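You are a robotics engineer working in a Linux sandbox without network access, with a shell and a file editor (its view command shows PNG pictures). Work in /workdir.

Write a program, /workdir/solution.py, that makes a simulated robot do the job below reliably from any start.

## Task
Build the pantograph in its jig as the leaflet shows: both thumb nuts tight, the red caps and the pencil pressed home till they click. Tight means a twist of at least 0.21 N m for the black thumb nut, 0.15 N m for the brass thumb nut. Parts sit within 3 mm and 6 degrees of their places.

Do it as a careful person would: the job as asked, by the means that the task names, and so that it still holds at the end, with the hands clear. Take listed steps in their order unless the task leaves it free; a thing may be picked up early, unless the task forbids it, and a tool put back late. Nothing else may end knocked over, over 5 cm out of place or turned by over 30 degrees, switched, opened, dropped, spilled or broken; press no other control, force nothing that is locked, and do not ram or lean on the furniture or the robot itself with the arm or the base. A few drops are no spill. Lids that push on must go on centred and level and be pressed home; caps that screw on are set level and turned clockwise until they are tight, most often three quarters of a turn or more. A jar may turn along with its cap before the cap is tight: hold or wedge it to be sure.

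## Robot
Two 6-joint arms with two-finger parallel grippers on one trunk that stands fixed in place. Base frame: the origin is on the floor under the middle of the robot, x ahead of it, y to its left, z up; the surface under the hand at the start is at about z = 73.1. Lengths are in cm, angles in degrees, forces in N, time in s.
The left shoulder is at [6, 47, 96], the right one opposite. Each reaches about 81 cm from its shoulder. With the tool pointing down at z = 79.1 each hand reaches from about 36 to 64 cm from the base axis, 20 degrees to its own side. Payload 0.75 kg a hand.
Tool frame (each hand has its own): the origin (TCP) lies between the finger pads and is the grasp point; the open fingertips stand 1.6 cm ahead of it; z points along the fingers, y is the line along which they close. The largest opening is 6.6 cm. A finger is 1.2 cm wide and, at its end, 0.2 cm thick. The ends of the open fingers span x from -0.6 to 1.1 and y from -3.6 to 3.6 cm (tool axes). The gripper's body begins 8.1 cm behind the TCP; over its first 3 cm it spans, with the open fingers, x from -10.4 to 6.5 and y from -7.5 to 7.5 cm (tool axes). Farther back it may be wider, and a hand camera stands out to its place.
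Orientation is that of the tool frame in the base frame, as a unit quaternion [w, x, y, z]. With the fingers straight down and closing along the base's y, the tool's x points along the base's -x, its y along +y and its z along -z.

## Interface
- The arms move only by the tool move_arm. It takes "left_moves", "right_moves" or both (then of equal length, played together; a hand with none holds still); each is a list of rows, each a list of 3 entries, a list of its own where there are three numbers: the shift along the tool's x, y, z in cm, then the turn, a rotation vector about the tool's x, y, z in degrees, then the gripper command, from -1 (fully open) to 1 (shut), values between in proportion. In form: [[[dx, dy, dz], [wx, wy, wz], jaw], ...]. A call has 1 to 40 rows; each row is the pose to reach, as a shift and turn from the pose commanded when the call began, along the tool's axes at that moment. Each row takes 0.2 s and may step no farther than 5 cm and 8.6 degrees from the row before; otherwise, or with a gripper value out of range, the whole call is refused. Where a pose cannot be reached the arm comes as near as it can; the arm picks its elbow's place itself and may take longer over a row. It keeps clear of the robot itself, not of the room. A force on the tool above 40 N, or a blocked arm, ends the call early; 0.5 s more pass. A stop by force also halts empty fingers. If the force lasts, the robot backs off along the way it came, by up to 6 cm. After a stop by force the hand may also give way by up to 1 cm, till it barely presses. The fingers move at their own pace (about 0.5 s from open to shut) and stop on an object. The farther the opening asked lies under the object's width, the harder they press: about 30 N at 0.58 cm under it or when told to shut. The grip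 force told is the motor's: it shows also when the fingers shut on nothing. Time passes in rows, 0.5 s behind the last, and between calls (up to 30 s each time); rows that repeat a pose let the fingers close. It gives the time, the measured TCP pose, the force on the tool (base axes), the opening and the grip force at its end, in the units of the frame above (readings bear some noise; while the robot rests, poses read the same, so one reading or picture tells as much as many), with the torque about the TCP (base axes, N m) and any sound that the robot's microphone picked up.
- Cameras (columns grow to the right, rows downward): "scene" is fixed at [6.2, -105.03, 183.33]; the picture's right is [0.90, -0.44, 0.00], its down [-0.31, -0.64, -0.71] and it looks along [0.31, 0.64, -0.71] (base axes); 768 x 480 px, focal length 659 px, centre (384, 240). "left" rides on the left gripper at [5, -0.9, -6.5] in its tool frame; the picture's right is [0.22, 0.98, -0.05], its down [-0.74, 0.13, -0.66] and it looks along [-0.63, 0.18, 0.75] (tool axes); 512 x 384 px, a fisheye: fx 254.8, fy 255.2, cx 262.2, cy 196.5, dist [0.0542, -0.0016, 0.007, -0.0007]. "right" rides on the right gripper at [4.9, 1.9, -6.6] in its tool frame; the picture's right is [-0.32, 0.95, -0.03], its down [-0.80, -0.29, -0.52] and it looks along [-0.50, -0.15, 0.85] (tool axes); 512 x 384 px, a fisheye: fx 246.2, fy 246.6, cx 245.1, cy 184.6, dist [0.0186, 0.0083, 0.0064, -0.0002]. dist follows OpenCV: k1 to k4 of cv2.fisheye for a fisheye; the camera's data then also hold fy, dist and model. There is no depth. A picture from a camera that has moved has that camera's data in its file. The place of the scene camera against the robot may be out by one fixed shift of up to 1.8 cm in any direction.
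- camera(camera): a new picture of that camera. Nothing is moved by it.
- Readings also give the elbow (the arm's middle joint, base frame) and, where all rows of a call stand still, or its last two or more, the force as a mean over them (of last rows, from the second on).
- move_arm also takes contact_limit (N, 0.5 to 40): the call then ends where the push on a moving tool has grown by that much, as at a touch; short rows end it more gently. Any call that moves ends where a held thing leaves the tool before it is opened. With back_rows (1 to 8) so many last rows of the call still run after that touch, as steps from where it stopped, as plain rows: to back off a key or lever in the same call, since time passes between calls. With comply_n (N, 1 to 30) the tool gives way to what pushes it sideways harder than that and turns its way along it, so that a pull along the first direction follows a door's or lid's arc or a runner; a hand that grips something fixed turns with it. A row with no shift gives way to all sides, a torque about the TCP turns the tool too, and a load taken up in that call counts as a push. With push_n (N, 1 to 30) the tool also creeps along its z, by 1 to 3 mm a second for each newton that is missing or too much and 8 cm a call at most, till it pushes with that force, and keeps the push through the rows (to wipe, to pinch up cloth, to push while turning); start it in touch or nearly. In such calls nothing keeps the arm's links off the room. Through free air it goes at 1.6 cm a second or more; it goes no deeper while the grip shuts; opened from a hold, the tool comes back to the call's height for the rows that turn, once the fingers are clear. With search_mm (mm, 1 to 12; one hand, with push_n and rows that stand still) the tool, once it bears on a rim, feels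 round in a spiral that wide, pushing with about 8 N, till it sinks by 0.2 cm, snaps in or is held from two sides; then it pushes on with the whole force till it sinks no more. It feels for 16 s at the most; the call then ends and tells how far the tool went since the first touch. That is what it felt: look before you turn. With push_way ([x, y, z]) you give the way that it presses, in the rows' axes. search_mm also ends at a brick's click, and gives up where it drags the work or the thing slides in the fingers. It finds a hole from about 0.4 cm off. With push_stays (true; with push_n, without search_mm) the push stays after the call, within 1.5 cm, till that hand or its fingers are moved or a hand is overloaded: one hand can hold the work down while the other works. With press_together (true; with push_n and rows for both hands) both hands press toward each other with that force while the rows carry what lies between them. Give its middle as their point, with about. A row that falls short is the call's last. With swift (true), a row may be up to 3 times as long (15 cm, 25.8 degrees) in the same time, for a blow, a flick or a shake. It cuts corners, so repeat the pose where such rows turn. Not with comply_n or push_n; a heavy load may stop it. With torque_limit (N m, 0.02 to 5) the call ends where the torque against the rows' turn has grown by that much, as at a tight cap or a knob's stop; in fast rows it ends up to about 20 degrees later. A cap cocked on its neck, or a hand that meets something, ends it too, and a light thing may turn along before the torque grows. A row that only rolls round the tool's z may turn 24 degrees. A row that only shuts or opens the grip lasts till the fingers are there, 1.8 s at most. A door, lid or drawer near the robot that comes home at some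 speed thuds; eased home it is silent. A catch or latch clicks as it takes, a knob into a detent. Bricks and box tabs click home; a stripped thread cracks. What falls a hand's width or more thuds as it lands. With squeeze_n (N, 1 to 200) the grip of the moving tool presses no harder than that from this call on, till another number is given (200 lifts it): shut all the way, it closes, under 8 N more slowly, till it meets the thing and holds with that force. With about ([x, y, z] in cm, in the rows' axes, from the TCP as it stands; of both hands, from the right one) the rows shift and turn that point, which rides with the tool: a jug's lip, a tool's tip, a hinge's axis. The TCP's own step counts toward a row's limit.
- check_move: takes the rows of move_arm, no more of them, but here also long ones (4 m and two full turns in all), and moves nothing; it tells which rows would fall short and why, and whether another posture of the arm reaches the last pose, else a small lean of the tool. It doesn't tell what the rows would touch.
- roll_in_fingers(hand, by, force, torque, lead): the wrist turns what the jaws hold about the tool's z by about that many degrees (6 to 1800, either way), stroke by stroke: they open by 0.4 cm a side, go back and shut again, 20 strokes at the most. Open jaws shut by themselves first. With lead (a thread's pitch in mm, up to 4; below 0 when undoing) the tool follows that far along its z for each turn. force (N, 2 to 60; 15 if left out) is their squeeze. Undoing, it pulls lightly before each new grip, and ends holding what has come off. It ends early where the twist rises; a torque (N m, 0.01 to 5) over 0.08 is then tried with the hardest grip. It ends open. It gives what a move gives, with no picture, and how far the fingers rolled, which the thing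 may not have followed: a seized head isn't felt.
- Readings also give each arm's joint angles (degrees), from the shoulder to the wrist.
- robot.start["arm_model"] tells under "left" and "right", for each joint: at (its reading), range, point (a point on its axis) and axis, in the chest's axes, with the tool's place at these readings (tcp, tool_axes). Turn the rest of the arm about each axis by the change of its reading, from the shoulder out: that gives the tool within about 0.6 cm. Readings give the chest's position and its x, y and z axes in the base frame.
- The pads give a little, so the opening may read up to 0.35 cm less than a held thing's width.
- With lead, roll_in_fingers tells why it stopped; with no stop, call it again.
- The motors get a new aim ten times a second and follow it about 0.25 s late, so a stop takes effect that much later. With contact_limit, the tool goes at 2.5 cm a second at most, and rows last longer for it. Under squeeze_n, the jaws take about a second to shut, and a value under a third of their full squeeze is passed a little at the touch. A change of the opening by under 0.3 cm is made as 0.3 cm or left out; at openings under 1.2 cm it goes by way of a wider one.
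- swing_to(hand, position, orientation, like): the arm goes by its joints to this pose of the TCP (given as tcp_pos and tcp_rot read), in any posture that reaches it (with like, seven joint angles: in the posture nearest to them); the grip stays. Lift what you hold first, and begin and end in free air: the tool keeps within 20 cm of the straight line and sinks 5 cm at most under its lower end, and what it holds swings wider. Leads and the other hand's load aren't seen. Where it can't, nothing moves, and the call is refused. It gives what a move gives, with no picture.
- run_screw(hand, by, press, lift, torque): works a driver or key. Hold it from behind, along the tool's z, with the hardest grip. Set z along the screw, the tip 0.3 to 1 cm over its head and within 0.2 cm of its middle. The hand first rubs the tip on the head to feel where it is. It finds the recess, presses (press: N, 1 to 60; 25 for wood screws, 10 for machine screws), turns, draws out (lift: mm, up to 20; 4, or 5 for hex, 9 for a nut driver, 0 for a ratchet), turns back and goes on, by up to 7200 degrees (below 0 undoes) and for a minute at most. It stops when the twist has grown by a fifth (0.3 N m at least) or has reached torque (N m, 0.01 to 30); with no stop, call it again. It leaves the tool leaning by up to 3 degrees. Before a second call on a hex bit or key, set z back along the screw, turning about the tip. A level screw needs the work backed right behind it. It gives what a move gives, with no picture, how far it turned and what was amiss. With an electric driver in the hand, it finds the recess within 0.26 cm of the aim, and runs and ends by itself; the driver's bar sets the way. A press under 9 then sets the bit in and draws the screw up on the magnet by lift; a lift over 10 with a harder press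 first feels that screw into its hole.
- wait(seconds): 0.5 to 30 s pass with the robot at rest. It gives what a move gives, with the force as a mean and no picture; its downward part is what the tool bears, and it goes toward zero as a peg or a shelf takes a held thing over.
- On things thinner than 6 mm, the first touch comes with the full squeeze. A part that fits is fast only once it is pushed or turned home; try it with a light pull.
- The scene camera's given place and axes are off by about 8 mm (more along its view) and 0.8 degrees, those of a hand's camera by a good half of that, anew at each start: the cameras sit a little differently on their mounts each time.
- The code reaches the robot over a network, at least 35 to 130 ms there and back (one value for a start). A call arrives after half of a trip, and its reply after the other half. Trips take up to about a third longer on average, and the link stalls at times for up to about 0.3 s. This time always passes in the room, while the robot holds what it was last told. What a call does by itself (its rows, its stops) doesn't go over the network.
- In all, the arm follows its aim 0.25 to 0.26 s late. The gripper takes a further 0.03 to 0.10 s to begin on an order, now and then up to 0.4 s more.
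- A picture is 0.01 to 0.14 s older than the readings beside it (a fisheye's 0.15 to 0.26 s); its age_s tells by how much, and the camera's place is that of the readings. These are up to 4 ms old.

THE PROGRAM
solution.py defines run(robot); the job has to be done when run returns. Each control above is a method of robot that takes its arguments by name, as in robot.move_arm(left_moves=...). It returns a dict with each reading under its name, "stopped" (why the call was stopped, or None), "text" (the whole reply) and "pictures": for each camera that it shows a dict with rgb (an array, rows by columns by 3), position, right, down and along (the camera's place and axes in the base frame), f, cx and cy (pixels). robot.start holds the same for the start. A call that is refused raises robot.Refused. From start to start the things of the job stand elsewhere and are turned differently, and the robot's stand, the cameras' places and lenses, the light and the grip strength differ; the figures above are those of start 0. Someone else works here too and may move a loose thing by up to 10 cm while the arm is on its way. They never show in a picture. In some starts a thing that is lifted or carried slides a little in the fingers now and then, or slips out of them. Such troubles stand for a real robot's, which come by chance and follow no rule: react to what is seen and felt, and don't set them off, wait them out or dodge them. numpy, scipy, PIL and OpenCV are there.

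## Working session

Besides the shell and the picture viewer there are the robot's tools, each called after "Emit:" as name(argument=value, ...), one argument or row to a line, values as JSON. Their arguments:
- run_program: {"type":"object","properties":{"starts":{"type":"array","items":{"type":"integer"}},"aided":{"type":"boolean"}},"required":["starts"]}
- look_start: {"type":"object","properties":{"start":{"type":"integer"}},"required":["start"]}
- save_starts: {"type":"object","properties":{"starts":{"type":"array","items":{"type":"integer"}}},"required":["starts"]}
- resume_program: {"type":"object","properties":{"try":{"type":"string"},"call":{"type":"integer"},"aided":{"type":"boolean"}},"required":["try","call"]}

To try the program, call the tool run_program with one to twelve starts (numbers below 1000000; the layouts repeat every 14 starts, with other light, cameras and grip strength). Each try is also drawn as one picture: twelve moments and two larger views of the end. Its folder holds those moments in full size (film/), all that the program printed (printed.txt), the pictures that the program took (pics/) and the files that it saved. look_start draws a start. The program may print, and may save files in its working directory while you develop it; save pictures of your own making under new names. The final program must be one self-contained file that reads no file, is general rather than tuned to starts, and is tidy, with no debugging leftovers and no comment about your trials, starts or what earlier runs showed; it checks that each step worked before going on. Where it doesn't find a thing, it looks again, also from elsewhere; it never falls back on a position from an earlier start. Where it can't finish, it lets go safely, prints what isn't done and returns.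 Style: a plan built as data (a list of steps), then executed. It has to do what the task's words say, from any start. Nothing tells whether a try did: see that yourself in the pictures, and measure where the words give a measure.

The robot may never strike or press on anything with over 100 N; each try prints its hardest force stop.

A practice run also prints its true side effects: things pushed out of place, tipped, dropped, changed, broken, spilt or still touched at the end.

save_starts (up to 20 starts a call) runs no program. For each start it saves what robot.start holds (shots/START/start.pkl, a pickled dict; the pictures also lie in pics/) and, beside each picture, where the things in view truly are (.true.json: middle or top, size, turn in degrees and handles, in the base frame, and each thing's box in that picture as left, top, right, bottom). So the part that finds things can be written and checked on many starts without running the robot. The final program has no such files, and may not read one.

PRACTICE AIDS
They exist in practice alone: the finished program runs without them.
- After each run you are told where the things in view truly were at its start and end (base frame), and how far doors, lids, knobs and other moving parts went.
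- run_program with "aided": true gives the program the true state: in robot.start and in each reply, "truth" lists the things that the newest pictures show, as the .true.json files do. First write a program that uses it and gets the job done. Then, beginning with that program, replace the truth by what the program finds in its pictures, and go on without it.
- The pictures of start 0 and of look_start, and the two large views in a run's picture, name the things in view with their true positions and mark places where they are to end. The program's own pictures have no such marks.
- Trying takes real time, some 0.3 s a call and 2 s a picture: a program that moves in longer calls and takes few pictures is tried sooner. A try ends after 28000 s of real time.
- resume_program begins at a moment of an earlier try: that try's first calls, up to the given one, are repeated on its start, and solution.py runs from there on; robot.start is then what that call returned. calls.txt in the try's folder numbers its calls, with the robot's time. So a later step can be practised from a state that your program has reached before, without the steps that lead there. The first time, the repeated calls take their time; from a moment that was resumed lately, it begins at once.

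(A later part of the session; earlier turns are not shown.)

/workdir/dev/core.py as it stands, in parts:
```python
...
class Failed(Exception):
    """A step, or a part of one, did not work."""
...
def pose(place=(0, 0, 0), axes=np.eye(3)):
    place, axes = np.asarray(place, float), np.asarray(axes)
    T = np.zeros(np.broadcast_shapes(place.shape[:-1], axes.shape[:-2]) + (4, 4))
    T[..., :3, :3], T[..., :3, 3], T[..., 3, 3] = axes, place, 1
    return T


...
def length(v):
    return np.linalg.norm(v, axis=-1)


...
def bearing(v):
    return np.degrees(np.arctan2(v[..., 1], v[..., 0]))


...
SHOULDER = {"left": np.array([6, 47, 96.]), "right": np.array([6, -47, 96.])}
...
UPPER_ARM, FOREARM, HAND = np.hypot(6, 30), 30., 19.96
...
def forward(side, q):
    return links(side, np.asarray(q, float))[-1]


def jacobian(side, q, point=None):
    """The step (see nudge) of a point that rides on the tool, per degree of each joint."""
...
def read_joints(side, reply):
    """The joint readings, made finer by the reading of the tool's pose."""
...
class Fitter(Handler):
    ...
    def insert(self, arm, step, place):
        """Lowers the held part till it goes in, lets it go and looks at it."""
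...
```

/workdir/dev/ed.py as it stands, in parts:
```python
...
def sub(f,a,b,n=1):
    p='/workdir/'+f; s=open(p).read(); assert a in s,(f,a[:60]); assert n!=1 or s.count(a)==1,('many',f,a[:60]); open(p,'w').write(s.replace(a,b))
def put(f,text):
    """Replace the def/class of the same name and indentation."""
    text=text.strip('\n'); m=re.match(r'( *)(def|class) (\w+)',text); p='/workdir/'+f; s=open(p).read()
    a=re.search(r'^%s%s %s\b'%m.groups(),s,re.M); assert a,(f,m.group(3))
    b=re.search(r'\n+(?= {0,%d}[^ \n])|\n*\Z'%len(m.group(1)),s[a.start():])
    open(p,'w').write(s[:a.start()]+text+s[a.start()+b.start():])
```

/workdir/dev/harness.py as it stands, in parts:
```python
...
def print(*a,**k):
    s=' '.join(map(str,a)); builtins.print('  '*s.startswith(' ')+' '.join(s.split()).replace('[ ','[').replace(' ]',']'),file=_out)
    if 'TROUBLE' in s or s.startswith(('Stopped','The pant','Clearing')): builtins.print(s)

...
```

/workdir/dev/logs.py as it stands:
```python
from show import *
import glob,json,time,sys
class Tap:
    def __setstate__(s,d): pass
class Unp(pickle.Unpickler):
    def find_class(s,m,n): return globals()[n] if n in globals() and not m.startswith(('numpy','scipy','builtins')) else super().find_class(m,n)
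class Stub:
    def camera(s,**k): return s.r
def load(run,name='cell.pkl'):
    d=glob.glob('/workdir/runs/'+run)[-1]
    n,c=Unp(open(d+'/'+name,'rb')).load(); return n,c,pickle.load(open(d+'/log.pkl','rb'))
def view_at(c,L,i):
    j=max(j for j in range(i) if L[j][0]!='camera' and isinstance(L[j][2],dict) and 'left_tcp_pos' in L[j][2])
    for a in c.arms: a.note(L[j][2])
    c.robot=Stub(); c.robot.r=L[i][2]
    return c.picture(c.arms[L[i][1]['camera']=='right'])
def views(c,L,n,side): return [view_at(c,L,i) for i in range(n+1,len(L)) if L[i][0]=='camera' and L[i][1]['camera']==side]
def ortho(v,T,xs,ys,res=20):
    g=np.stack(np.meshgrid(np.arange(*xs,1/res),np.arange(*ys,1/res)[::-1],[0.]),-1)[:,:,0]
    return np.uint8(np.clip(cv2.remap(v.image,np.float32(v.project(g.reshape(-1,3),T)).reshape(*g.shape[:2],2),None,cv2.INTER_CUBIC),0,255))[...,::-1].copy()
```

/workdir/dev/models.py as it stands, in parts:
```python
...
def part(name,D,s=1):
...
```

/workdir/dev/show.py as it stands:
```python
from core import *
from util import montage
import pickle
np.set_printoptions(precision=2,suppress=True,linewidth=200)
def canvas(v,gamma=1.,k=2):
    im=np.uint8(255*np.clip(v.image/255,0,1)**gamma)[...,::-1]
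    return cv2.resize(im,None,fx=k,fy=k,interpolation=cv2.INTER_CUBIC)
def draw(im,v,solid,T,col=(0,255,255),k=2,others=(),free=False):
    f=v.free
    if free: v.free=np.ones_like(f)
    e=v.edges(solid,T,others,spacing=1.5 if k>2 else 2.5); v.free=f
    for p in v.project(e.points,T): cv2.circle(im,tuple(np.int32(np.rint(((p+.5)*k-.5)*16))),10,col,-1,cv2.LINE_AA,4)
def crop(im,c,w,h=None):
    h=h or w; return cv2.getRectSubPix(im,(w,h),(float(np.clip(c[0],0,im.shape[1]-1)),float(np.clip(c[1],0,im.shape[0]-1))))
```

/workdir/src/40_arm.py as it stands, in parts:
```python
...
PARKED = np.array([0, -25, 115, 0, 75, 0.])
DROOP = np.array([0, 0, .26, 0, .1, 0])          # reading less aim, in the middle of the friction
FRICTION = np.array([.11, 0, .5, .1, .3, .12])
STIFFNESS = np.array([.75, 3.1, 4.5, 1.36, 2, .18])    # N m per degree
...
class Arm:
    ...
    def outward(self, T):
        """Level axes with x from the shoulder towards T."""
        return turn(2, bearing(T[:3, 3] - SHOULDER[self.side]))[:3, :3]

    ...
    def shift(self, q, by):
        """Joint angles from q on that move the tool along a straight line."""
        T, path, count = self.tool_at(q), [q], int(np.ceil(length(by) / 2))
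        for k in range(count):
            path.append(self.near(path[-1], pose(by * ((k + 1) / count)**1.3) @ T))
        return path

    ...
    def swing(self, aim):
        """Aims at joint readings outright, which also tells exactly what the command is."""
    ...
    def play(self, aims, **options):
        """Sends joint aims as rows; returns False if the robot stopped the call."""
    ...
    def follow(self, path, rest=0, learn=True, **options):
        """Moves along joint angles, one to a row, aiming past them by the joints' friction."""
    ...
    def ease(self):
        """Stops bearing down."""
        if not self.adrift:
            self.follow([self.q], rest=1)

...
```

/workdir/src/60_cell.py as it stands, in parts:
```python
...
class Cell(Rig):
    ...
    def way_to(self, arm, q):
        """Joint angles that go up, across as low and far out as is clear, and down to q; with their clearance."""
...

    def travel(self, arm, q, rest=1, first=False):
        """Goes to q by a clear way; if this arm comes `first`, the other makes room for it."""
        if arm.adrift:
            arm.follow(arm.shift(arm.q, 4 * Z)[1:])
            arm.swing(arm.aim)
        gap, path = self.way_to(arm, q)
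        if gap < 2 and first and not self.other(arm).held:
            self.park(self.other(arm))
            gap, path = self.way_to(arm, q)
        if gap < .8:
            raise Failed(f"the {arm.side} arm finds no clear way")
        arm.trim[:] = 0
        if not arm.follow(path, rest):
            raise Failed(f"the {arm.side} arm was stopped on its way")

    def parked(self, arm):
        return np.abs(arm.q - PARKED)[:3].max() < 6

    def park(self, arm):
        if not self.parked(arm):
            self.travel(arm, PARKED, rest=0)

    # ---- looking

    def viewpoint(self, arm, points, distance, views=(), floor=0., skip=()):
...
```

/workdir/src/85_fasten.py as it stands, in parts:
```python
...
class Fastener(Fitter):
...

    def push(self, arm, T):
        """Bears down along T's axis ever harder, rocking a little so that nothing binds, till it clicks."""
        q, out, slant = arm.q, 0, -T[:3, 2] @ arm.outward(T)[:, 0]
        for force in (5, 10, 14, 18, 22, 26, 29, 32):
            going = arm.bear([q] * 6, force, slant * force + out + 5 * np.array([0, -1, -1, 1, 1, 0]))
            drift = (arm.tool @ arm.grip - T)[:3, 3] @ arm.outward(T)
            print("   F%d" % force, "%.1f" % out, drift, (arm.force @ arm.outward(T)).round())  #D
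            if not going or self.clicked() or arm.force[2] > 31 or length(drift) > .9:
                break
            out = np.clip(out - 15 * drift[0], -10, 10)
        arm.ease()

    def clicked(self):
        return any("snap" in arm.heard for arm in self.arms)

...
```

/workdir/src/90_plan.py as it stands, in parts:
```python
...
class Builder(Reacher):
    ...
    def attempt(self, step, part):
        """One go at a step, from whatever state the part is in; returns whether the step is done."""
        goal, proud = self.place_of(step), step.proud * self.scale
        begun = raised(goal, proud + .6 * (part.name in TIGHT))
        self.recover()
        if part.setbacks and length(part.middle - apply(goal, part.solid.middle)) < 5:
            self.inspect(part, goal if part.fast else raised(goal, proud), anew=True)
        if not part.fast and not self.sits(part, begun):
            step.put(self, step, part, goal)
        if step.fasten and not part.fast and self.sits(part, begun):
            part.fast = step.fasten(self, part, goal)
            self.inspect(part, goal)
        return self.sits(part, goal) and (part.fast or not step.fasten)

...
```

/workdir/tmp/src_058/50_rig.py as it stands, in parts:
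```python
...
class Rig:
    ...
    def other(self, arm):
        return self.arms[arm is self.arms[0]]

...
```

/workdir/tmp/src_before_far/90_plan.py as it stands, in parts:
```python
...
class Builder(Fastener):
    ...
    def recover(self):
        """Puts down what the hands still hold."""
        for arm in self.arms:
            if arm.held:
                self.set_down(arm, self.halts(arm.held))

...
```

```bash
cd /workdir && cat src/82_* src/87_*; cat dev/harness.py dev/ed.py
```

```text
# ----------------------------------------------------------- putting in place

TIGHT = {"brass thumb nut": .15, "black thumb nut": .21}     # N m


class Fitter(Handler):
    """Puts parts into their sockets and onto their pins, and sees whether they sit."""

    def witness(self, arm, part, anew=True):
        """A view of the part from the hand that works on it, and if possible one from the other hand."""
        other, views = self.other(arm), [self.picture(arm)]
        if not anew:
            return views + [self.picture(other)]
        try:
            return self.look(other, apply(part.T, part.solid.inner), 11 + part.solid.radius, 1, views, skip=[part])
        except Failed:
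            return views

    def st(self, arm, mouth, word):  #D
        d, axes = difference(arm.held.T, mouth), arm.outward(mouth)  #D
        print("   " + word, d[:3] @ axes, np.degrees(d[3:] @ axes).round(1), (arm.force @ axes).round())  #D
  #D
    def goals(self, step, place):
        """The ways to bring a part to its place.  Leaning towards the arm, it reaches a far place best."""
        ways = {"anchor block": [(.3, 4.5, 0)], "tracer pin": [(0, 5, 0)], "pencil": [(2.1, 0, 0)],
                "pivot pin": [(0, 9, 0), (.1, -10, 1), (.4, -12.5, 3)],
                "red cap": [(.3, 0, 0)] + [(.55, -cant, 2 + cant / 3) for cant in (2.5, 5, 7.5, 10, 12.5, 15)]}
        return [Goal(raised(place, high * self.scale), cant, cost)
                for high, cant, cost in ways.get(step.part, [(step.proud + .15, 0, 0)])]

    def sweep(self, arm, mouth, cant):
        """Dips the held part's low edge into its socket and slides it to the wall; returns whether it sank."""
        axes, block = arm.outward(mouth), arm.held.name == "anchor block"
        aside = self.random.normal(0, .03)
        outs = (-.45, -.7, -.05) if block else (-.1, -.4, 0) if cant > 0 else (.15, .15, -.35)
        ups = (1. if arm.held.name in POINTED else .5, -.3, -.6)
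        above, landed, swept = (pose(axes @ (out, aside, up)) @ mouth for out, up in zip(outs, ups))
        arm.settle(above, arm.grip, .1, .2)
        self.st(arm, mouth, "settled")  #D
        arm.creep(landed, arm.grip, pace=.2)
        self.st(arm, mouth, "landed")  #D
        arm.creep(swept, arm.grip, pace=.04)
        self.st(arm, mouth, "swept")  #D
        arm.creep(raised(mouth, -.7), arm.grip, pace=.1)
        self.st(arm, mouth, "sunk")  #D
        return (arm.held.T - mouth)[2, 3] < (-.35 if block else -.2)

    def tug(self, arm):
        """Whether the held part resists a light pull to the side."""
        start = arm.held.T
        axes = arm.outward(start)
        arm.creep(pose(axes @ (0, 1, -.03)) @ start, arm.grip)
        moved = (arm.held.T - start)[:3, 3] @ axes[:, 1]
        print("   tug", (arm.held.T - start)[:3, 3] @ axes)  #D
        if moved < .3:
            arm.creep(start, arm.grip)
        return moved < .3

    def lower(self, arm, T):
        """Takes the held part down to T bit by bit, so as not to force it; returns whether to let it go.

        The pencil's point finds the sleeve by itself, and drawn out again it would lift the linkage.
        """
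        stalls, pointed = 0, arm.held.name in POINTED
        while stalls < 3:
            gap = (arm.held.T - T)[:3, 3]
            if length(gap[:2]) > .45 + pointed or gap[2] < .22:
                return length(gap[:2]) < .45 + pointed
            T = pose(.5 * pointed * gap * (1, 1, 0)) @ T
            arm.creep(raised(T, max(gap[2] - .7, -.1)), arm.grip, pace=.15)
            self.st(arm, T, "lower")  #D
            stalls += (arm.held.T - T)[2, 3] > gap[2] - .15
        return pointed

    def peck(self, arm, mouth):
        """Sets the held part on what it goes onto, a few times if need be; returns whether it went on.

        Pressed down, a part slides away from the arm, so it is landed short.  A nut that has caught
        its thread has hardly sunk, but would take the linkage along if it were lifted again.
        """
        part = arm.held
        ends = np.outer([-1, 1], X) * max(0, part.solid.high[0] - 1.7)
        for spread in (0, .03, .05, .07):
            spot = pose(arm.outward(mouth) @ self.random.normal((-.1, 0, 0), (spread, spread, 0))) @ mouth
            arm.settle(raised(spot, .7 if part.name in TIGHT else .3), arm.grip, .08, .2, points=ends)
            self.st(arm, mouth, "settled")  #D
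            for depth in (.15, .55):
                arm.creep(raised(spot, -depth), arm.grip, pace=.1)
                self.st(arm, mouth, "pecked")  #D
            sunk = (mouth - part.T)[2, 3]
            if (sunk > .04 or self.tug(arm)) if part.name in TIGHT else sunk > .23:
                return True
        return False

    def put(self, step, part, place):
        self.insert(self.fetch(part, self.goals(step, place)), step, place)

    def insert(self, arm, step, place):
        """Lowers the held part till it goes in, lets it go and looks at it."""
        part, seat = arm.held, place[2, 3]
        clear = 1.7 if part.name in POINTED or part.solid.radius > 10 else 1.1
        for look in range(6):
            goal = self.placing(arm, self.goals(step, place))
            mouth = raised(canted(arm, goal), seat + step.entry * self.scale - goal.T[2, 3])
            self.hover(arm, canted(arm, goal), arm.grip, (mouth - goal.T)[2, 3] + clear)
            before = arm.grip
            seen = self.in_hand(arm, self.witness(arm, part, anew=look % 2 == 0))
            print("   grip", difference(arm.grip, before) * [1, 1, 1, 57, 57, 57], "m %.2f" % part.match, arm.q.round(1), goal.cant, "" if seen else "in_hand failed")  #D
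            if not seen and look < 2 or length(difference(arm.grip, before)[3:]) > .07:
                continue
            if step.height == 0:
                done = self.sweep(arm, mouth, goal.cant)
            else:
                done = self.peck(arm, mouth) and (part.name in TIGHT or self.lower(arm, canted(arm, goal)))
            if done:
                self.let_go(arm)
                arm.withdraw()
                return self.inspect(part, raised(goal.T, seat + step.proud * self.scale - goal.T[2, 3]))
        raise Failed(f"the {part.name} does not go in")

    def inspect(self, part, T, anew=False):
        """Looks for the part at about T: with the hands that are near, or else from new places."""
        part.T = raised(T, .1)
        part.slack = resting(.08, .1 / part.solid.radius, .3, .1 / max(part.solid.radius, 2))
        views = [self.picture(arm) for arm in self.arms if not anew and not self.parked(arm)]
        part.astray = len(views) < 2 or not self.confirm(views, part, .45)
        if part.astray:
            arm = min(self.arms, key=lambda arm: length(part.middle - SHOULDER[arm.side]))
            views = self.look(arm, apply(part.T, part.solid.inner), 11 + part.solid.radius,
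                              1 if views else 3, views, skip=[part])
            part.astray = not self.confirm(views, part, .45)
        part.astray |= (T - part.T)[2, 3] > 1.05
        print("   seated", not part.astray, "%.2f" % part.match, part.seen, difference(part.T, T) * [1, 1, 1, 57, 57, 57])  #D

    def sits(self, part, T):
        """Whether the part was last seen at T, or lower."""
        if part.astray:
            return False
        marks = np.array([-X, X, Z]) * (part.solid.high if part.solid.symmetry < ROUND else 2 * Z)
        gaps = apply(part.T, marks) - apply(T @ part.solid.spins, marks)
        return bool(((length(gaps[..., :2]) < .4) & (gaps[..., 2] < .2)).all(1).any())


# A step of the work: the part, the stations under its ends, and its height over the plate; how much
# higher it first meets what it goes into or onto; how much higher it rests till it is made fast; what
# makes it fast, and what puts it in place.
Step = namedtuple("Step", "part stations height entry proud fasten put", defaults=(0, None, Fitter.put))




# ------------------------------------------------- beyond the fingers' reach

# A pin slides freely in a bar's hole, so it has to rest on something all the way.  Tipped, it rides up
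# the socket's rim on its foot.  Each stage: the bar's lean, how much less the pin leans, and how far
# its foot is short of the place and above the plate.
TIP_OVER = [(15, 14, 0, 0), (40, 15, 0, .3), (65, 15, 0, .55)]
CLIMB_IN = [(65, 15, 3, .55), (65, 15, 1.65, .55), (65, 15, .9, 1.4), (65, 15, .25, 1.45),
            (50, 0, -.15, .95), (35, 0, -.15, .8), (20, 0, -.1, .6), (0, 0, 0, .45),
            (0, 0, -.7, .45), (0, 0, .6, .45), (0, 0, 0, .45)]


class Reacher(Fastener):
    """Works at an apex that the fingers do not reach, with other parts of the kit as tools."""

    def sight_pair(self, arm, thing, across, anew=True):
        """Fits both the held part and a thing next to it to the same views; returns whether both show."""
        views = self.witness(arm, min(thing, arm.held, key=lambda part: part.solid.radius), anew)
        thing.slack = resting(across, .003)
        return self.in_hand(arm, views) and self.confirm(views, thing, .45)

    def wield(self, arm, eye, T, stages):
        """Leads a pin, whose stem is in the hole at `eye` of the held bar, through the stages."""
        for lean, play, short, high in stages:
            foot = arm.grip @ eye @ turn(2, 30) @ pose(-2.3 * self.scale * turn(0, -play)[:3, 2])
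            spot = pose(T[:3, 3]) @ turn(2, bearing((arm.tool @ foot)[:3, 0]))
            arm.creep(spot @ pose(np.array([0, -short, high]) * self.scale) @ turn(0, lean), foot, .15, about(Z))
            print("   wield", lean, (arm.tool @ foot - T)[:3, 3] @ spot[:3, :3], arm.q[1:].round(), tell(self, "pivot pin", T))  #D

    def thread(self, arm, eye, pin, heading):
        """Lowers the hole at `eye` of the held bar over a standing pin."""
        def over(high):
            return pose(pin.T[:3, 3] + high * self.scale * Z, arm.outward(pin.T)) @ turn(2, heading)

        for look in range(4):
            self.hover(arm, over(3.7), arm.grip @ eye, 1.7)
            if self.sight_pair(arm, pin, .15):
                arm.settle(over(4.4), arm.grip @ eye, .06, .2)
                for high in 3.5, 2.6:
                    arm.creep(over(high), arm.grip @ eye, pace=.1)
                seen = self.sight_pair(arm, pin, .15, anew=False)
                print("   threaded", seen, (arm.held.T @ eye - pin.T)[:3, 3], tell(self, "pivot pin", pin.T))  #D
                if seen and length((arm.held.T @ eye - over(2.6))[:3, 3] / (.3, .3, .7)) < 1:
                    return
        pin.astray = True
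        raise Failed(f"the {arm.held.name} does not go over the {pin.name}")

    def lead_in(self, step, pin, place):
        """Stands the pin on the plate, and leads it from there into its socket with a short bar."""
        left, right = self.arms
        bar, eye = self.spare("short bar", place), pose(np.array([PITCH / 2, 0, BAR / 2]) * self.scale)
        stand = Goal(pose(-7 * right.outward(place)[:, 0]) @ place)
        if pin.astray or tilt(pin.T) > 10 or length((pin.T - stand.T)[:3, 3]) > 1.5:
            self.set_down(self.fetch(pin, [stand]), [stand])
        if bar.astray:
            self.refind(bar)
        over = pose(place[:3, 3] + 3 * Z, left.outward(place))
        self.take_hold(bar, [left], over @ np.array([turn(2, 30), turn(0, 30) @ turn(2, -30)]) @ inv(eye))
        home = Goal(bar.T)
        if left.grip[2, 0] < 0:
            left.grip = left.grip @ turn(2, 180)
        left.withdraw()
        self.thread(left, eye, pin, 26)
        self.park(right)
        self.wield(left, eye, pin.T, TIP_OVER)
        pin.T, pin.astray = place, True
        self.wield(left, eye, place, CLIMB_IN)
        left.creep(raised(bar.T @ eye, 3), left.grip @ eye, pace=.2)
        self.set_down(left, [home])
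        self.inspect(pin, place, anew=True)

    def slip_on(self, step, cap, place):
        """Holds the cap exactly over its pin, as low as the fingertips reach there, and lets it slide on."""
        pin = min((part for part in self.parts if part.name == "pivot pin"),
                  key=lambda part: length(part.middle - place[:3, 3]))
        goals = [Goal(raised(place, step.entry * self.scale + high), 0, 2.5 * high**2)
                 for high in np.arange(.2, 3.5, .2)]
        arm = self.fetch(cap, goals)
        for look in range(12):
            if look % 4 == 0:
                over = self.placing(arm, goals).T
                self.hover(arm, raised(over, -.6), arm.grip, .6)
            if self.sight_pair(arm, pin, .08, anew=look % 4 == 0):
                over = pose((pin.top - over[:3, 3]) * (1, 1, 0)) @ over
                self.st(arm, raised(over, (place - over)[2, 3] + step.entry * self.scale), "over %.2f %.2f %s %s" % (cap.match, pin.match, pin.top - place[:3, 3], arm.q.round()))  #D
                if look % 4 and length((cap.T - over)[:2, 3]) < .05 and tilt(cap.T) < 2.5:
                    self.let_go(arm)
                    arm.withdraw()
                    return self.inspect(cap, raised(place, step.proud * self.scale))
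                arm.settle(over, arm.grip, .035, 2, tries=10, give=np.r_[Z, 0, 0, 0])
        raise Failed(f"the {cap.name} does not come to hang over its pin")

    def prod_cap(self, cap, T):
        """Presses the cap with the pencil for a rod.  The more reach the grasp leaves, the harder the arm can press."""
        if self.clicked():
            return True
        pencil, goal = self.spare("pencil", T), Goal(raised(T, cap.solid.high[2] + .15), -3)
        arm = self.fetch(pencil, [Goal(pose(spare * X) @ goal.T, -3, 24 - 12 * spare) for spare in np.arange(0, 2.1, .4)])
        for _ in range(4):
            before, top = arm.grip, canted(arm, self.placing(arm, [goal]))
            self.hover(arm, top, arm.grip, 1.5)
            cap.T = raised(T, .15)
            seen = self.sight_pair(arm, cap, .05)
            print("   prod", arm.q.round(1), difference(arm.grip, before) * [1, 1, 1, 57, 57, 57], "%.2f %.2f" % (pencil.match, cap.match))  #D
            if seen and length(difference(arm.grip, before)[3:]) < .07:
                top = pose(cap.top, top[:3, :3])
                self.land(arm, top)
                self.st(arm, pose(top[:3, 3], (turn(2, bearing(top[:3, 0])))[:3, :3]), "landed")  #D
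                self.push(arm, top)
                arm.withdraw()
                break
        self.recover()
        return self.clicked()
# ---- development harness (not part of the final program)
import pickle, time, sys, traceback, os
np.set_printoptions(precision=2,suppress=True,linewidth=200)
class Tap:
    """Logs every call and reply."""
    def __init__(s,robot): s._r=robot; s.Refused=robot.Refused; s.start=robot.start; s.log=[('start',{},dict(robot.start))]; s.truth={}
    def __getstate__(s): return {}
    def __setstate__(s,d): pass
    def __getattr__(s,name):
        if name.startswith('_'): raise AttributeError(name)
        def call(**k):
            try: r=getattr(s._r,name)(**k)
            except s.Refused as e: s.log.append((name,k,str(e))); print('   REFUSED',name,e); raise
            s.log.append((name,k,dict(r)))
            if r.get('truth') is not None: s.truth=r['truth']
            if name!='camera':
                extra=[l for l in r['text'].split('\n') if not l.startswith(('left_','right_','clock','chest','stops so far','stopped in')) and 'joints allow' not in l]
                if extra or r['stopped']: print('   [%d] %s:'%(len(s.log)-1,name),r['stopped'],extra)
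            return r
        return call
job=run
def run(robot):
    import types; sys.modules.setdefault(__name__,types.ModuleType(__name__)).__dict__.update(globals())
    tap=Tap(robot); t=time.process_time()
    try: main(tap)
    except Exception as e: builtins.print('CRASH',repr(e),[(f.name,f.lineno) for f in traceback.extract_tb(e.__traceback__)][2:])
    finally:
        print('cpu',round(time.process_time()-t),'calls',len(tap.log)-1)
        if getattr(robot,'replay',False) is not True: pickle.dump(tap.log,open('log.pkl','wb')); pickle.dump(SNAPS,open('snaps.pkl','wb'))
def checkpoint(c,name=None):
    n=len(c.robot.log)-1+getattr(c,'call0',0)
    pickle.dump((n,c),open(name or 'cell_%04d.pkl'%n,'wb')); return n
class Unp(pickle.Unpickler):
    def find_class(s,m,n): return globals()[n] if n in globals() and not m.startswith(('numpy','scipy','builtins')) else super().find_class(m,n)
def restore(robot,path):
    n,c=Unp(open('/workdir/runs/'+path,'rb')).load(); c.call0=n; c.robot=robot
    for a in c.arms: a.robot=robot; a.__dict__.setdefault('stride',4.8)
    for p in c.parts: p.__dict__.setdefault('fast',False)
    return c
SNAPS=[]
def snap(c,views,thing,tag=''):
    """Keeps small crops of the views with their camera data."""
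    n=len(c.robot.log)-1+getattr(c,'call0',0)
    SNAPS.append(dict(n=n,tag=tag,name=thing.name,T=thing.T,match=thing.match,scale=c.scale,jig=c.jig.T,views=[(np.uint8(np.clip(v.image+.5,0,255)),v.free,v.T,v.focal,v.centre,v.bend,v.white) for v in views]))
_confirm=Cell.confirm
def confirm(c,views,thing,*a,**k):
    ok=_confirm(c,views,thing,*a,**k)
    if thing in c.parts: snap(c,views,thing,sys._getframe(1).f_code.co_name+('' if ok else ' NO'))
    return ok
Cell.confirm=confirm
_balance=View.balance
def balance(v,white): v.white=white; _balance(v,white)
View.balance=balance
import builtins
_out=open('trace.txt','w',buffering=1)
def print(*a,**k):
    s=' '.join(map(str,a)); builtins.print('  '*s.startswith(' ')+' '.join(s.split()).replace('[ ','[').replace(' ]',']'),file=_out)
    if 'TROUBLE' in s or s.startswith(('Stopped','The pant','Clearing')): builtins.print(s)

def tell(c,name,G):
    """True offset and tilt of a part near G, in aided runs."""
    if not globals().get('TELL') or not c.robot.start.get('truth') and not c.robot.truth: return ''
    for cam in ('scene','left','right'):
        c.robot.camera(camera=cam)
        for t in c.robot.truth:
            if t['name']==name and length(np.array(t['centre'])-G[:3,3])<10:
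                return 'TRUE %s %d'%(np.array(t['centre'])-G[:3,3],t['tilt'])
"""Tiny editing helpers."""
import re
def sub(f,a,b,n=1):
    p='/workdir/'+f; s=open(p).read(); assert a in s,(f,a[:60]); assert n!=1 or s.count(a)==1,('many',f,a[:60]); open(p,'w').write(s.replace(a,b))
def put(f,text):
    """Replace the def/class of the same name and indentation."""
    text=text.strip('\n'); m=re.match(r'( *)(def|class) (\w+)',text); p='/workdir/'+f; s=open(p).read()
    a=re.search(r'^%s%s %s\b'%m.groups(),s,re.M); assert a,(f,m.group(3))
    b=re.search(r'\n+(?= {0,%d}[^ \n])|\n*\Z'%len(m.group(1)),s[a.start():])
    open(p,'w').write(s[:a.start()]+text+s[a.start()+b.start():])
```

```bash
cd /workdir && cat tmp/t58.py && tail -n 90 runs/062_start59/trace.txt | cut -c1-200 | head -60
```

```text
import sys; sys.path.insert(0,'/workdir/dev')
from logs import *
np.set_printoptions(precision=2,suppress=True,linewidth=200)
H=110; img=np.full((H*12,1000,3),255,np.uint8); row=0
for d in sorted(glob.glob('/workdir/runs/%s*'%sys.argv[1])):
    try: L=pickle.load(open(d+'/log.pkl','rb'))
    except Exception: continue
    y0=row*H+H//2; row+=1
    for v in (-.5,0,.5): cv2.line(img,(0,int(y0-v*50)),(999,int(y0-v*50)),(200,200,200))
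    cv2.putText(img,d[-2:],(2,y0-30),0,.5,(0,0,0))
    for side,col in (('left',(255,0,0)),('right',(0,0,255))):
        T=None
        for i,(nm,k,r) in enumerate(L):
            if not isinstance(r,dict): continue
            if nm=='swing_to' and k['hand']==side: T=pose(k['position'],Rotation.from_quat(np.roll(k['orientation'],-1)).as_matrix()); cv2.line(img,(i,y0+40),(i,y0+50),col)
            elif side+'_moves' in k and T is not None: x=k[side+'_moves'][-1]; T=T@pose(x[0],Rotation.from_rotvec(x[1],degrees=True).as_matrix())
            else: continue
            q=read_joints(side,r)
            if r['stopped']: T=forward(side,q)
            w=T[:3,3]-HAND*T[:3,2]-SHOULDER[side]; e=np.radians(q[0]-bearing(w))*length(w[:2])
            cv2.circle(img,(i,int(y0-np.clip(e,-1,1)*50)),1,col,-1)
cv2.imwrite('/workdir/tmp/m.png',img[:row*H])
  stroke 55 [-0.02 -0.01 0.49] [36.9 92.2 164.1] 1.2 [7. -6. 10.] 0.08
  stroke 55 [-0.03 0.03 0.33] [37.3 91.8 164.8] 1.5 [5. -3. 11.] 0.05
  stroke 55 [-0.06 0.04 0.2] [37.8 91.1 165.6] 2.3 [1. -2. 9.] 0.10
  stroke 46 [-0.04 0.05 0.09] [38.4 90.3 164.4] 3.0 [4. -2. 6.] 0.07
  [663] move_arm: stopped in row 31 (left hand): the torque grew by the amount asked; the commanded pose is now the measured one []
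  twist 0.09 w 3.02
  twist 0.03 w 3.02
  twist 0.12 w 3.02
  twist 0.07 w 3.02
  twist 0.01 w 3.02
  twist 0.11 w 3.02
  twist 0.09 w 3.02
  stroke 42 [0.09 0.04 0.2] [38.6 89.7 111.3] 2.7 [-2. 3. 2.] 0.09
  stroke 55 [-0.02 0.02 0.05] [37.4 92.4 164.5] 1.0 [1. -1. 10.] 0.07
  [688] move_arm: stopped in row 19 (left hand): the torque grew by the amount asked; the commanded pose is now the measured one []
  twist 0.15 w 2.98
  twist 0.30 w 2.98
  twist 0.39 w 2.98
  twist 0.42 w 2.98
  stroke 55 [0.04 0.04 -0.05] [37.6 92.2 -46.4] 0.2 [6. -4. 7.] 0.42
  seated True 0.77 165 [0.02 0.04 0.07 -0.27 -0.37 -0.7]
699 pencil ['pencil']
  picked right w 0.61/0.70 m 0.75 lean 30 [0.42 0.4 6.01] [0.32 0.28 5.94]
  grip [-0.13 0.03 0.11 0.4 -2.69 0.49] m 0.60 [40.1 31.2 87.4 1.1 38.6 -0.1] 0
  settled [-0.21 0.39 0.29] [0.9 4. -0.3] [-8. -0. -0.]
  pecked [0.11 0.46 0.04] [1. 2.7 -0.2] [6. 0. 5.]
  pecked [0.36 0.38 -0.13] [0.9 1.7 -0.4] [9. -1. 6.]
  settled [-0.05 -0.04 0.33] [0.1 3.6 -0.1] [2. 0. 1.]
  pecked [0.07 0.13 0.04] [0.3 2.8 0.1] [6. -1. 4.]
  pecked [0.2 0.21 -0.37] [0.4 1.7 -0.1] [10. -0. 4.]
  lower [0.47 0.17 1.18] [0.4 0.2 0.] [7. 0. 6.]
  lower [0.24 0.19 0.7] [0.6 -0.9 -0.3] [8. -1. 4.]
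  lower [0.31 0.17 0.33] [0.5 -2.4 -0.] [7. -1. 4.]
  lower [0.37 0.13 0.23] [0.3 -3.4 0.2] [8. -1. 4.]
  lower [0.14 0.21 0.02] [0.4 -3.8 0.2] [7. -1. 3.]
  seated False 0.11 261 [0. 0. 0.1 0. 0. 0.]
  TROUBLE ['pencil'] the pencil does not sit as it should
  seated False 0.12 190 [0. 0. 0.1 0. 0. 0.]
  picked right w 0.63/0.70 m 0.58 lean 59 [-0.7 0.01 7.87] [-0.5 -0.01 7.16]
  grip [-0.14 -0.51 -0.03 2.13 -1.09 3.15] m 0.59 [21.2 61.8 45. 57.7 99.7 69.6] 0
  settled [0.02 0.07 0.46] [1.4 3.9 0.2] [1. -1. 0.]
  pecked [0.08 0.04 0.31] [1.4 3.5 0.1] [6. -3. 1.]
  pecked [0.08 0.02 -0.18] [1.2 2.9 0.2] [7. -2. -1.]
  settled [-0.12 0.06 0.27] [1.4 4. 0.2] [-10. 4. -1.]
  pecked [-0.21 0.08 -0.26] [1.4 3.8 -0.] [10. -4. -0.]
  pecked [-0.14 0. -0.48] [1.2 3.4 0.] [6. -2. -1.]
  lower [0.07 -0.06 0.98] [0.9 2.3 0.3] [4. -0. 0.]
  lower [0.2 0.25 0.9] [1.6 1.7 -0.] [12. -4. 5.]
  lower [0.21 0.17 0.87] [1.6 1.3 -0.3] [14. -6. 5.]
  lower [0.27 0.19 0.83] [1.5 0.9 -0.4] [2. -2. 6.]
  seated False 0.24 240 [0. 0. 0.1 0. 0. 0.]
  TROUBLE ['pencil'] the pencil does not sit as it should
  seated False 0.16 192 [0. 0. 0.1 0. 0. 0.]
  picked right w 1.12/1.26 m 0.64 lean 59 [-0.47 0.01 4.91] [-0.29 -0. 4.51]
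  grip [-0.06 0.03 0.29 0.05 2.1 -0.17] m 0.62 [21.1 65.2 42.8 57. 98.8 68.9] 0
  settled [-0.09 0.17 0.36] [1.4 4.3 0.3] [-0. 0. -1.]
  pecked [-0.19 0.1 -0.21] [1.2 4.2 0.] [8. -3. -2.]
  pecked [-0.13 0.13 -0.7] [1. 3.5 -0.] [9. -3. -1.]
  lower [-0.01 0.02 0.58] [0.8 2.2 0.3] [12. -4. 0.]
  lower [0.1 0.26 0.48] [1.4 1.6 -0.1] [14. -5. 6.]
```

```bash
cd /workdir && for r in runs/062_* runs/061_*; do echo == $r; awk '/red cap \[.apex/{p=1} /red cap \[.left/{p=0} p' $r/trace.txt 2>/dev/null | grep -E "touch|  F|snap|TROUBLE" | cut -c1-110 | head -24; done 2>/dev/null | head -130
```

```text
== runs/062_start56
  touch right [30.5 61.8 50.6 -0.2 19.6 0.4] [0.12 -0.04 0.23]
  [388] move_arm: None ['heard: snap']
  F5 0.0 [-0.05 0.01 0.02] [4. 0. 5.]
== runs/062_start57
  touch right [35.3 67.9 46.4 -1.3 7.4 1.] [-0.01 -0.04 0.19]
  F5 0.0 [0.13 0.06 0.12] [-4. -0. 8.]
  [370] move_arm: None ['heard: snap']
  F10 -1.9 [-0.03 0. -0.02] [6. 1. 13.]
== runs/062_start59
  TROUBLE ['apex'] the red cap is not where it was
  touch left [-34.3 64.1 49.4 0.9 18.1 -0.8] [0.14 -0.03 0.14]
  F5 0.0 [0.14 -0.09 0.1] [11. -1. 7.]
  F10 -2.0 [-0.05 0. -0.] [8. -0. 13.]
  F14 -1.3 [-0.05 -0.01 -0.02] [6. -1. 17.]
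  F18 -0.6 [-0.08 -0.03 -0.06] [-1. 1. 23.]
  [395] move_arm: None ['heard: snap']
  F22 0.7 [-0.1 0.04 -0.15] [-4. 0. 30.]
== runs/062_start60
  touch right [33. 63.2 48.2 -0.7 20.3 0.9] [0.14 -0.1 0.17]
  F5 0.0 [0.11 -0.03 0.11] [4. 1. 8.]
  [526] move_arm: None ['heard: snap']
  F10 -1.7 [-0.03 -0.07 -0.01] [12. 0. 14.]
== runs/062_start62
  touch right [35.2 66.7 51.8 -0.5 -0.6 0.4] [0.01 0.12 0.18]
  F5 0.0 [-0.05 0.01 0.13] [5. -0. 7.]
  F10 0.7 [-0.14 0.38 0.05] [-2. 1. 14.]
  F14 2.8 [-0.17 0.53 0.01] [1. 2. 15.]
  F18 5.3 [-0.32 0.66 -0.36] [4. 1. 18.]
  F22 10.0 [-0.32 0.64 -0.36] [-4. 1. 21.]
  F26 10.0 [-0.38 0.66 -0.39] [13. 0. 25.]
  F29 10.0 [-0.42 0.63 -0.42] [9. 2. 26.]
  F32 10.0 [-0.5 0.65 -0.44] [15. 3. 25.]
  TROUBLE ['apex'] the red cap does not sit as it should
  TROUBLE ['apex'] the red cap is nowhere to be seen
  TROUBLE ['apex'] the red cap is nowhere to be seen
  TROUBLE ['apex'] the red cap is nowhere to be seen
  TROUBLE ['apex'] the red cap is nowhere to be seen
  TROUBLE ['apex'] the red cap is nowhere to be seen
  TROUBLE ['apex'] the red cap is nowhere to be seen
  TROUBLE ['apex'] the red cap is nowhere to be seen
== runs/062_start63
  TROUBLE ['apex'] the fingers missed the red cap
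  touch right [34.2 62.5 49.2 -0.6 20.8 0.6] [0.13 -0.08 0.15]
  F5 0.0 [0.08 -0.06 0.14] [4. 1. 7.]
  F10 -1.2 [-0.02 -0.09 0.05] [-3. -1. 14.]
  F14 -0.9 [-0.07 -0.11 0.06] [-2. -0. 19.]
  [372] move_arm: None ['heard: snap']
  F18 0.2 [-0.08 -0.08 0.02] [-3. -1. 24.]
== runs/062_start64
  touch right [36.4 65.7 46.5 1. 16.2 -0.7] [0.03 0.06 0.14]
  F5 0.0 [-0.11 0.23 0.02] [6. 0. 7.]
  F10 1.6 [-0.19 0.15 0.] [4. 0. 12.]
  F14 4.4 [-0.12 0.44 -0.05] [8. 2. 17.]
  F18 6.2 [-0.67 0.71 -1.44] [3. 1. 15.]
  TROUBLE ['apex'] the red cap does not sit as it should
  touch right [36.3 65.3 48.5 1.8 12.7 -1.9] [0.09 0.09 0.12]
  F5 0.0 [-0.16 0.23 0.03] [8. 0. 8.]
  [455] move_arm: None ['heard: snap']
  F10 2.4 [-0.18 0.28 -0.04] [5. -1. 12.]
== runs/062_start65
  touch right [35.2 63.7 48.9 0.7 23.9 -0.7] [0.12 -0.03 0.18]
  F5 0.0 [-0.03 0.01 0.11] [-5. 1. 10.]
  F10 0.5 [-0.06 0.02 0.11] [7. 0. 12.]
  F14 1.5 [-0.13 0.03 0.01] [-6. 1. 19.]
  F18 3.4 [-0.12 0.03 -0.01] [1. -1. 21.]
  F22 5.2 [-0.1 0.06 -0.03] [1. 0. 24.]
  F26 6.7 [-0.1 -0.02 -0.04] [12. 0. 27.]
  F29 8.2 [-0.09 -0.01 -0.05] [10. 1. 31.]
  F32 9.5 [-0.08 0.01 -0.06] [3. 0. 35.]
  TROUBLE ['apex'] the red cap does not sit as it should
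  touch right [35.2 63.9 48.2 0.6 25.2 -0.5] [0.04 -0.06 0.16]
  F5 0.0 [-0.06 -0.1 0.09] [14. 1. 6.]
  F10 0.8 [-0.16 -0.07 0.] [6. 0. 12.]
  F14 3.2 [-0.18 -0.08 -0.01] [8. -0. 15.]
  F18 6.0 [-0.17 -0.06 -0.03] [2. -0. 19.]
  F22 8.5 [-0.17 -0.05 -0.04] [7. 1. 22.]
  F26 10.0 [-0.17 -0.06 -0.04] [-2. 1. 27.]
  F29 10.0 [-0.18 -0.08 -0.05] [-2. 1. 30.]
  F32 10.0 [-0.18 -0.06 -0.05] [7. -1. 32.]
  TROUBLE ['apex'] the red cap does not sit as it should
  touch right [35.3 64.1 47.9 1. 25.3 -0.8] [0.07 0.06 0.14]
  F5 0.0 [-0.05 0.1 0.11] [14. 0. 8.]
  F10 0.8 [-0.13 0.14 0.01] [-2. 1. 14.]
  F14 2.8 [-0.15 0.08 0.01] [-2. -0. 16.]
== runs/062_start66
  touch right [34.5 67.1 49.8 0. 1.2 -0.2] [-0.16 -0.03 0.14]
  F5 0.0 [-0. -0.05 0.11] [5. 0. 7.]
  F10 0.1 [-0.09 -0.05 0.03] [-2. 0. 13.]
  [337] move_arm: None ['heard: snap']
  F14 1.3 [-0.13 -0.05 -0.03] [5. -1. 18.]
== runs/062_start67
  touch right [34.3 63.2 48.7 -0.9 22.6 0.7] [0.17 -0.05 0.23]
  F5 0.0 [0.11 -0.09 0.19] [10. -1. 6.]
  [360] move_arm: None ['heard: snap']
  F10 -1.7 [-0.02 -0.07 0.06] [-7. 1. 14.]
== runs/062_start68
  touch right [36. 64.4 47.7 -1.1 15.1 0.9] [0.1 -0.05 0.19]
  F5 0.0 [-0.02 -0.03 0.15] [-3. 0. 9.]
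  [346] move_arm: None ['heard: snap']
  F10 0.3 [-0.09 -0.01 0.05] [12. 1. 13.]
== runs/062_start69
  touch right [34. 63.8 47.4 -0.5 22.3 0.2] [0.14 0.08 0.26]
  F5 0.0 [-0.15 0.05 0.22] [-9. 0. 9.]
  [370] move_arm: None ['heard: snap']
  F10 2.2 [-0.13 0. 0.1] [2. -0. 10.]
== runs/061_start16
  TROUBLE ['apex'] the red cap is not where it was
  TROUBLE ['apex'] the red cap does not sit as it should
  TROUBLE ['apex'] no grasp takes the red cap to its place
  TROUBLE ['apex'] no grasp takes the red cap to its place
  TROUBLE ['apex'] no grasp takes the red cap to its place
  TROUBLE ['apex'] no grasp takes the red cap to its place
  TROUBLE ['apex'] the red cap does not sit as it should
  TROUBLE ['apex'] no grasp takes the red cap to its place
== runs/061_start19
  TROUBLE ['apex'] the red cap does not come to hang over its pin
  F5 0.0 [-0.67 -0.04 -1.35] [-6. -0. 1.]
  TROUBLE ['apex'] the red cap does not sit as it should
  F5 0.0 [-0.01 -0.01 -0.01] [3. -0. 6.]
  F10 0.2 [-0.09 0.01 -0.09] [10. 0. 13.]
  [500] move_arm: None ['heard: snap']
  F14 1.6 [-0.36 0.06 -0.59] [-6. 0. 16.]
== runs/061_start2
  F5 0.0 [0.02 -0.07 -0.] [1. 0. 6.]
  [514] move_arm: None ['heard: snap']
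  F10 -0.3 [0.05 0.01 -0.14] [-1. 1. 12.]
== runs/061_start30
  TROUBLE ['apex'] the red cap does not sit as it should
  TROUBLE ['apex'] the red cap is nowhere to be seen
```

```bash
cd /workdir && cat > tmp/t60.py <<'E'
import sys; sys.path.insert(0,'/workdir/dev')
from logs import *
np.set_printoptions(precision=2,suppress=True,linewidth=200)
for d in sorted(glob.glob('/workdir/runs/%s*'%sys.argv[1])):
    try: L=pickle.load(open(d+'/log.pkl','rb'))
    except Exception: continue
    print(d)
    for side in ('left','right'):
        T=None; last=0; pi=0
        for i,(nm,k,r) in enumerate(L):
            if not isinstance(r,dict): continue
            if nm=='swing_to' and k['hand']==side: T=pose(k['position'],Rotation.from_quat(np.roll(k['orientation'],-1)).as_matrix())
            elif side+'_moves' in k and T is not None: x=k[side+'_moves'][-1]; T=T@pose(x[0],Rotation.from_rotvec(x[1],degrees=True).as_matrix())
            else: continue
            q=read_joints(side,r)
            if r['stopped']: T=forward(side,q)
            w=T[:3,3]-HAND*T[:3,2]-SHOULDER[side]; e=(q[0]-bearing(w))
            n=len(k.get(side+'_moves',[]))
            if n>8 and length(np.array(k[side+'_moves'][-1][0]))>5:
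                if abs(e)>.3 and abs(last)<=.3: print('  ',side,'prev',pi,'now',i,'%.2f'%e,'stops between',[(j,str(L[j][2]['stopped'])[15:50]) for j in range(pi,i) if isinstance(L[j][2],dict) and L[j][2].get('stopped')][:4])
                last=e; pi=i
E
python3 tmp/t60.py 062; grep -A32 -E "touch right \[35.3 64.1" runs/062_start65/trace.txt | cut -c1-100 | head -24
```

```text
/workdir/runs/062_start56
   right prev 50 now 64 -0.31 stops between []
/workdir/runs/062_start57
   left prev 6 now 8 0.37 stops between []
   left prev 60 now 62 0.31 stops between []
   left prev 401 now 455 -0.48 stops between []
   left prev 471 now 770 -0.32 stops between [(722, '13 (right hand): the torque grew by')]
   right prev 67 now 69 -0.31 stops between []
/workdir/runs/062_start59
   left prev 152 now 189 0.31 stops between []
   left prev 240 now 254 -0.38 stops between []
   left prev 307 now 313 -0.56 stops between []
   left prev 351 now 353 -0.41 stops between []
   left prev 860 now 891 -0.32 stops between []
   right prev 93 now 102 0.33 stops between []
   right prev 154 now 176 0.32 stops between []
   right prev 182 now 188 0.38 stops between []
   right prev 242 now 260 0.39 stops between []
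   right prev 495 now 507 0.96 stops between []
   right prev 602 now 609 0.88 stops between []
   right prev 619 now 631 0.98 stops between []
   right prev 749 now 751 0.58 stops between []
   right prev 755 now 763 0.49 stops between []
   right prev 798 now 800 0.63 stops between []
   right prev 892 now 894 0.64 stops between []
   right prev 908 now 910 0.82 stops between []
   right prev 912 now 914 1.10 stops between []
   right prev 918 now 920 0.38 stops between []
   right prev 928 now 930 0.54 stops between []
   right prev 934 now 936 0.70 stops between []
   right prev 944 now 946 0.51 stops between []
   right prev 948 now 950 0.95 stops between []
   right prev 956 now 958 0.61 stops between []
   right prev 968 now 970 1.21 stops between []
   right prev 972 now 974 0.46 stops between []
   right prev 985 now 987 0.64 stops between []
   right prev 989 now 993 1.09 stops between []
   right prev 999 now 1001 0.99 stops between []
   right prev 1005 now 1007 1.26 stops between []
/workdir/runs/062_start62
   left prev 24 now 26 -0.31 stops between []
   left prev 58 now 60 -0.30 stops between []
   right prev 227 now 231 0.34 stops between []
   right prev 299 now 322 0.46 stops between []
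   right prev 595 now 597 0.42 stops between []
   right prev 599 now 601 0.33 stops between []
/workdir/runs/062_start63
/workdir/runs/062_start64
   left prev 0 now 3 0.31 stops between []
   left prev 310 now 312 0.35 stops between []
   left prev 342 now 350 0.32 stops between []
   left prev 600 now 620 0.47 stops between []
   right prev 111 now 118 -0.32 stops between []
   right prev 136 now 153 0.31 stops between []
   right prev 203 now 247 0.49 stops between []
   right prev 303 now 343 -0.52 stops between [(304, '9 (left hand): the held thing left '), (325, '15 (left hand): the held thing left')]
   right prev 359 now 360 -0.46 stops between []
   right prev 505 now 514 -0.32 stops between []
   right prev 935 now 978 0.36 stops between []
/workdir/runs/062_start65
   right prev 48 now 50 0.32 stops between []
   right prev 143 now 152 -0.31 stops between []
   right prev 454 now 467 -0.45 stops between []
   right prev 502 now 510 -0.31 stops between []
/workdir/runs/062_start66
   left prev 21 now 25 -0.32 stops between []
   right prev 47 now 49 0.43 stops between []
   right prev 604 now 652 0.32 stops between []
/workdir/runs/062_start67
   left prev 276 now 281 -0.37 stops between []
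   left prev 401 now 453 -0.53 stops between []
   left prev 456 now 467 -0.35 stops between []
   right prev 693 now 731 0.39 stops between []
  touch right [35.3 64.1 47.9 1. 25.3 -0.8] [0.07 0.06 0.14]
  F5 0.0 [-0.05 0.1 0.11] [14. 0. 8.]
  F10 0.8 [-0.13 0.14 0.01] [-2. 1. 14.]
  F14 2.8 [-0.15 0.08 0.01] [-2. -0. 16.]
  F18 5.0 [-0.12 0.1 -0.02] [-9. 0. 22.]
  F22 6.8 [-0.12 0.09 -0.02] [-3. 0. 24.]
  F26 8.6 [-0.12 0.08 -0.04] [-4. 1. 28.]
  F29 10.0 [-0.14 0.09 -0.04] [-12. 0. 31.]
  F32 10.0 [-0.14 0.07 -0.07] [14. 0. 33.]
  seated True 0.75 74 [-0.02 -0.01 0.15 2.14 -0.52 -2.84]
  TROUBLE ['apex'] the red cap does not sit as it should
  seated True 0.80 127 [-0. -0.03 0.02 0.42 -1.59 0.83]
  touch right [35.3 63.8 48.7 0.7 24.3 -0.5] [0.08 0.04 0.14]
  F5 0.0 [-0.08 0.04 0.08] [3. 0. 9.]
  F10 1.1 [-0.18 0.05 0.08] [4. 0. 11.]
  F14 3.9 [-0.15 0.03 -0.] [-8. 1. 18.]
  F18 6.1 [-0.12 -0.03 0.01] [7. 1. 18.]
  F22 7.9 [-0.14 0.04 -0.02] [10. 1. 22.]
  F26 10.0 [-0.09 0.02 -0.05] [11. 1. 29.]
  [427] move_arm: None ['heard: snap']
  F29 10.0 [-0.13 0.06 -0.09] [4. 1. 29.]
  seated True 0.74 74 [-0.07 -0.03 0.04 2.34 -0.8 -1.66]
431 red cap ['left']
  picked right w 1.36/1.46 m 0.81 lean 29 [0.04 -0.05 0.83] [0.06 -0.07 0.87]
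```

```bash
cd /workdir && cat > tmp/e.py <<'E'
import sys; sys.path.insert(0,'/workdir/dev')
from ed import *
put('src/40_arm.py','''
    def bear(self, path, down, outs=0, aside=0, **options):
        """Presses `grip`, which is in touch, down, outwards and aside with about these forces along a path."""
        T = forward(self.side, path[0]) @ self.grip
        forces = (np.outer(outs, X) + aside * Y - down * Z) @ self.outward(T).T
        torques = forces @ np.degrees(jacobian(self.side, path[0], T[:3, 3])[:3]) / 100
        lag = DROOP - FRICTION * (0, 0, 1, 0, 0, 0)
        lag[1] = self.load(path[0]) * (.65 * self.sag[1] + .35 * self.sag[-1])
        return self.play(path - self.offsets - lag + self.trim + torques / STIFFNESS, **options)
''')
put('src/85_fasten.py','''
    def push(self, arm, T):
        """Bears down along T's axis ever harder, rocking a little so that nothing binds, till it clicks or slides."""
        q, out, aside, slant = arm.q, 0, 0, -T[:3, 2] @ arm.outward(T)[:, 0]
        leeway = np.array([.9, .9 if arm.held else .3, .9])
        for force in (5, 10, 14, 18, 22, 26, 29, 32, 35):
            going = arm.bear([q] * 6, force, slant * force + out + 5 * np.array([0, -1, -1, 1, 1, 0]), aside)
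            drift = (arm.tool @ arm.grip - T)[:3, 3] @ arm.outward(T)
            print("   F%d" % force, "%.1f %.1f" % (out, aside), drift, (arm.force @ arm.outward(T)).round())  #D
            if not going or self.clicked() or arm.force[2] > 33 or length(drift / leeway) > 1:
                break
            out, aside = np.clip(out - 15 * drift[0], -8, 8), np.clip(aside - 2.5 * drift[1], -1, 1)
        arm.ease()
''')
put('src/60_cell.py','''
    def travel(self, arm, q, rest=1, first=False):
        """Goes to q by a clear way; if this arm comes `first`, the other makes room for it."""
        for _ in range(2):
            if arm.adrift:
                arm.follow(arm.shift(arm.q, 4 * Z)[1:])
                arm.swing(arm.aim)
            gap, path = self.way_to(arm, q)
            if gap < 2 and first and not self.other(arm).held:
                self.park(self.other(arm))
                gap, path = self.way_to(arm, q)
            if gap < .8:
                raise Failed(f"the {arm.side} arm finds no clear way")
            arm.trim[:] = 0
            if not arm.follow(path, rest):
                raise Failed(f"the {arm.side} arm was stopped on its way")
            if not rest or abs(arm.reading[0] - arm.aim[0]) < .5:
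                break
            print("   ADRIFT", arm.side, arm.reading - arm.aim)  #D
            arm.adrift = True
''')
put('src/60_cell.py','''
    def park(self, arm):
        if not self.parked(arm):
            self.travel(arm, PARKED, rest=0)
            arm.swing(arm.aim)
''')
sub('src/90_plan.py','''        self.recover()
        if part.setbacks and''','''        self.recover()
        part.fast |= self.clicked()
        if part.setbacks and''')
sub('src/87_reach.py','''        if self.clicked():
            return True
        pencil, goal''','''        pencil, goal''')
sub('src/90_plan.py','''            part.fast = step.fasten(self, part, goal)
''','''            part.fast = self.clicked() or step.fasten(self, part, goal)
''')
E
python3 tmp/e.py && grep -n "fast" src/30_vision.py && grep -n "def \|^class " src/50_rig.py && dev/mk.sh dev/x9.py
```

```text
17:        self.fast, self.built, self.setbacks = False, False, 0
7:def leaning(azimuth, lean, roll):
12:class Rig:
15:    def __init__(self, robot):
21:    def other(self, arm):
24:    def limbs(self, arm):
27:    def picture(self, arm):
40:    def facing(self, arm, target, distance, azimuth, lean, roll):
46:    def find_jig(self, arm):
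63:    def sight_jig(self, view, T):
69:    def sight_poses(self, arm, jig, count):
84:    def calibrate(self):
107:    def adjust(self, sightings, level):
112:        def misfit(x):
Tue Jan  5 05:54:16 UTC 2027
```

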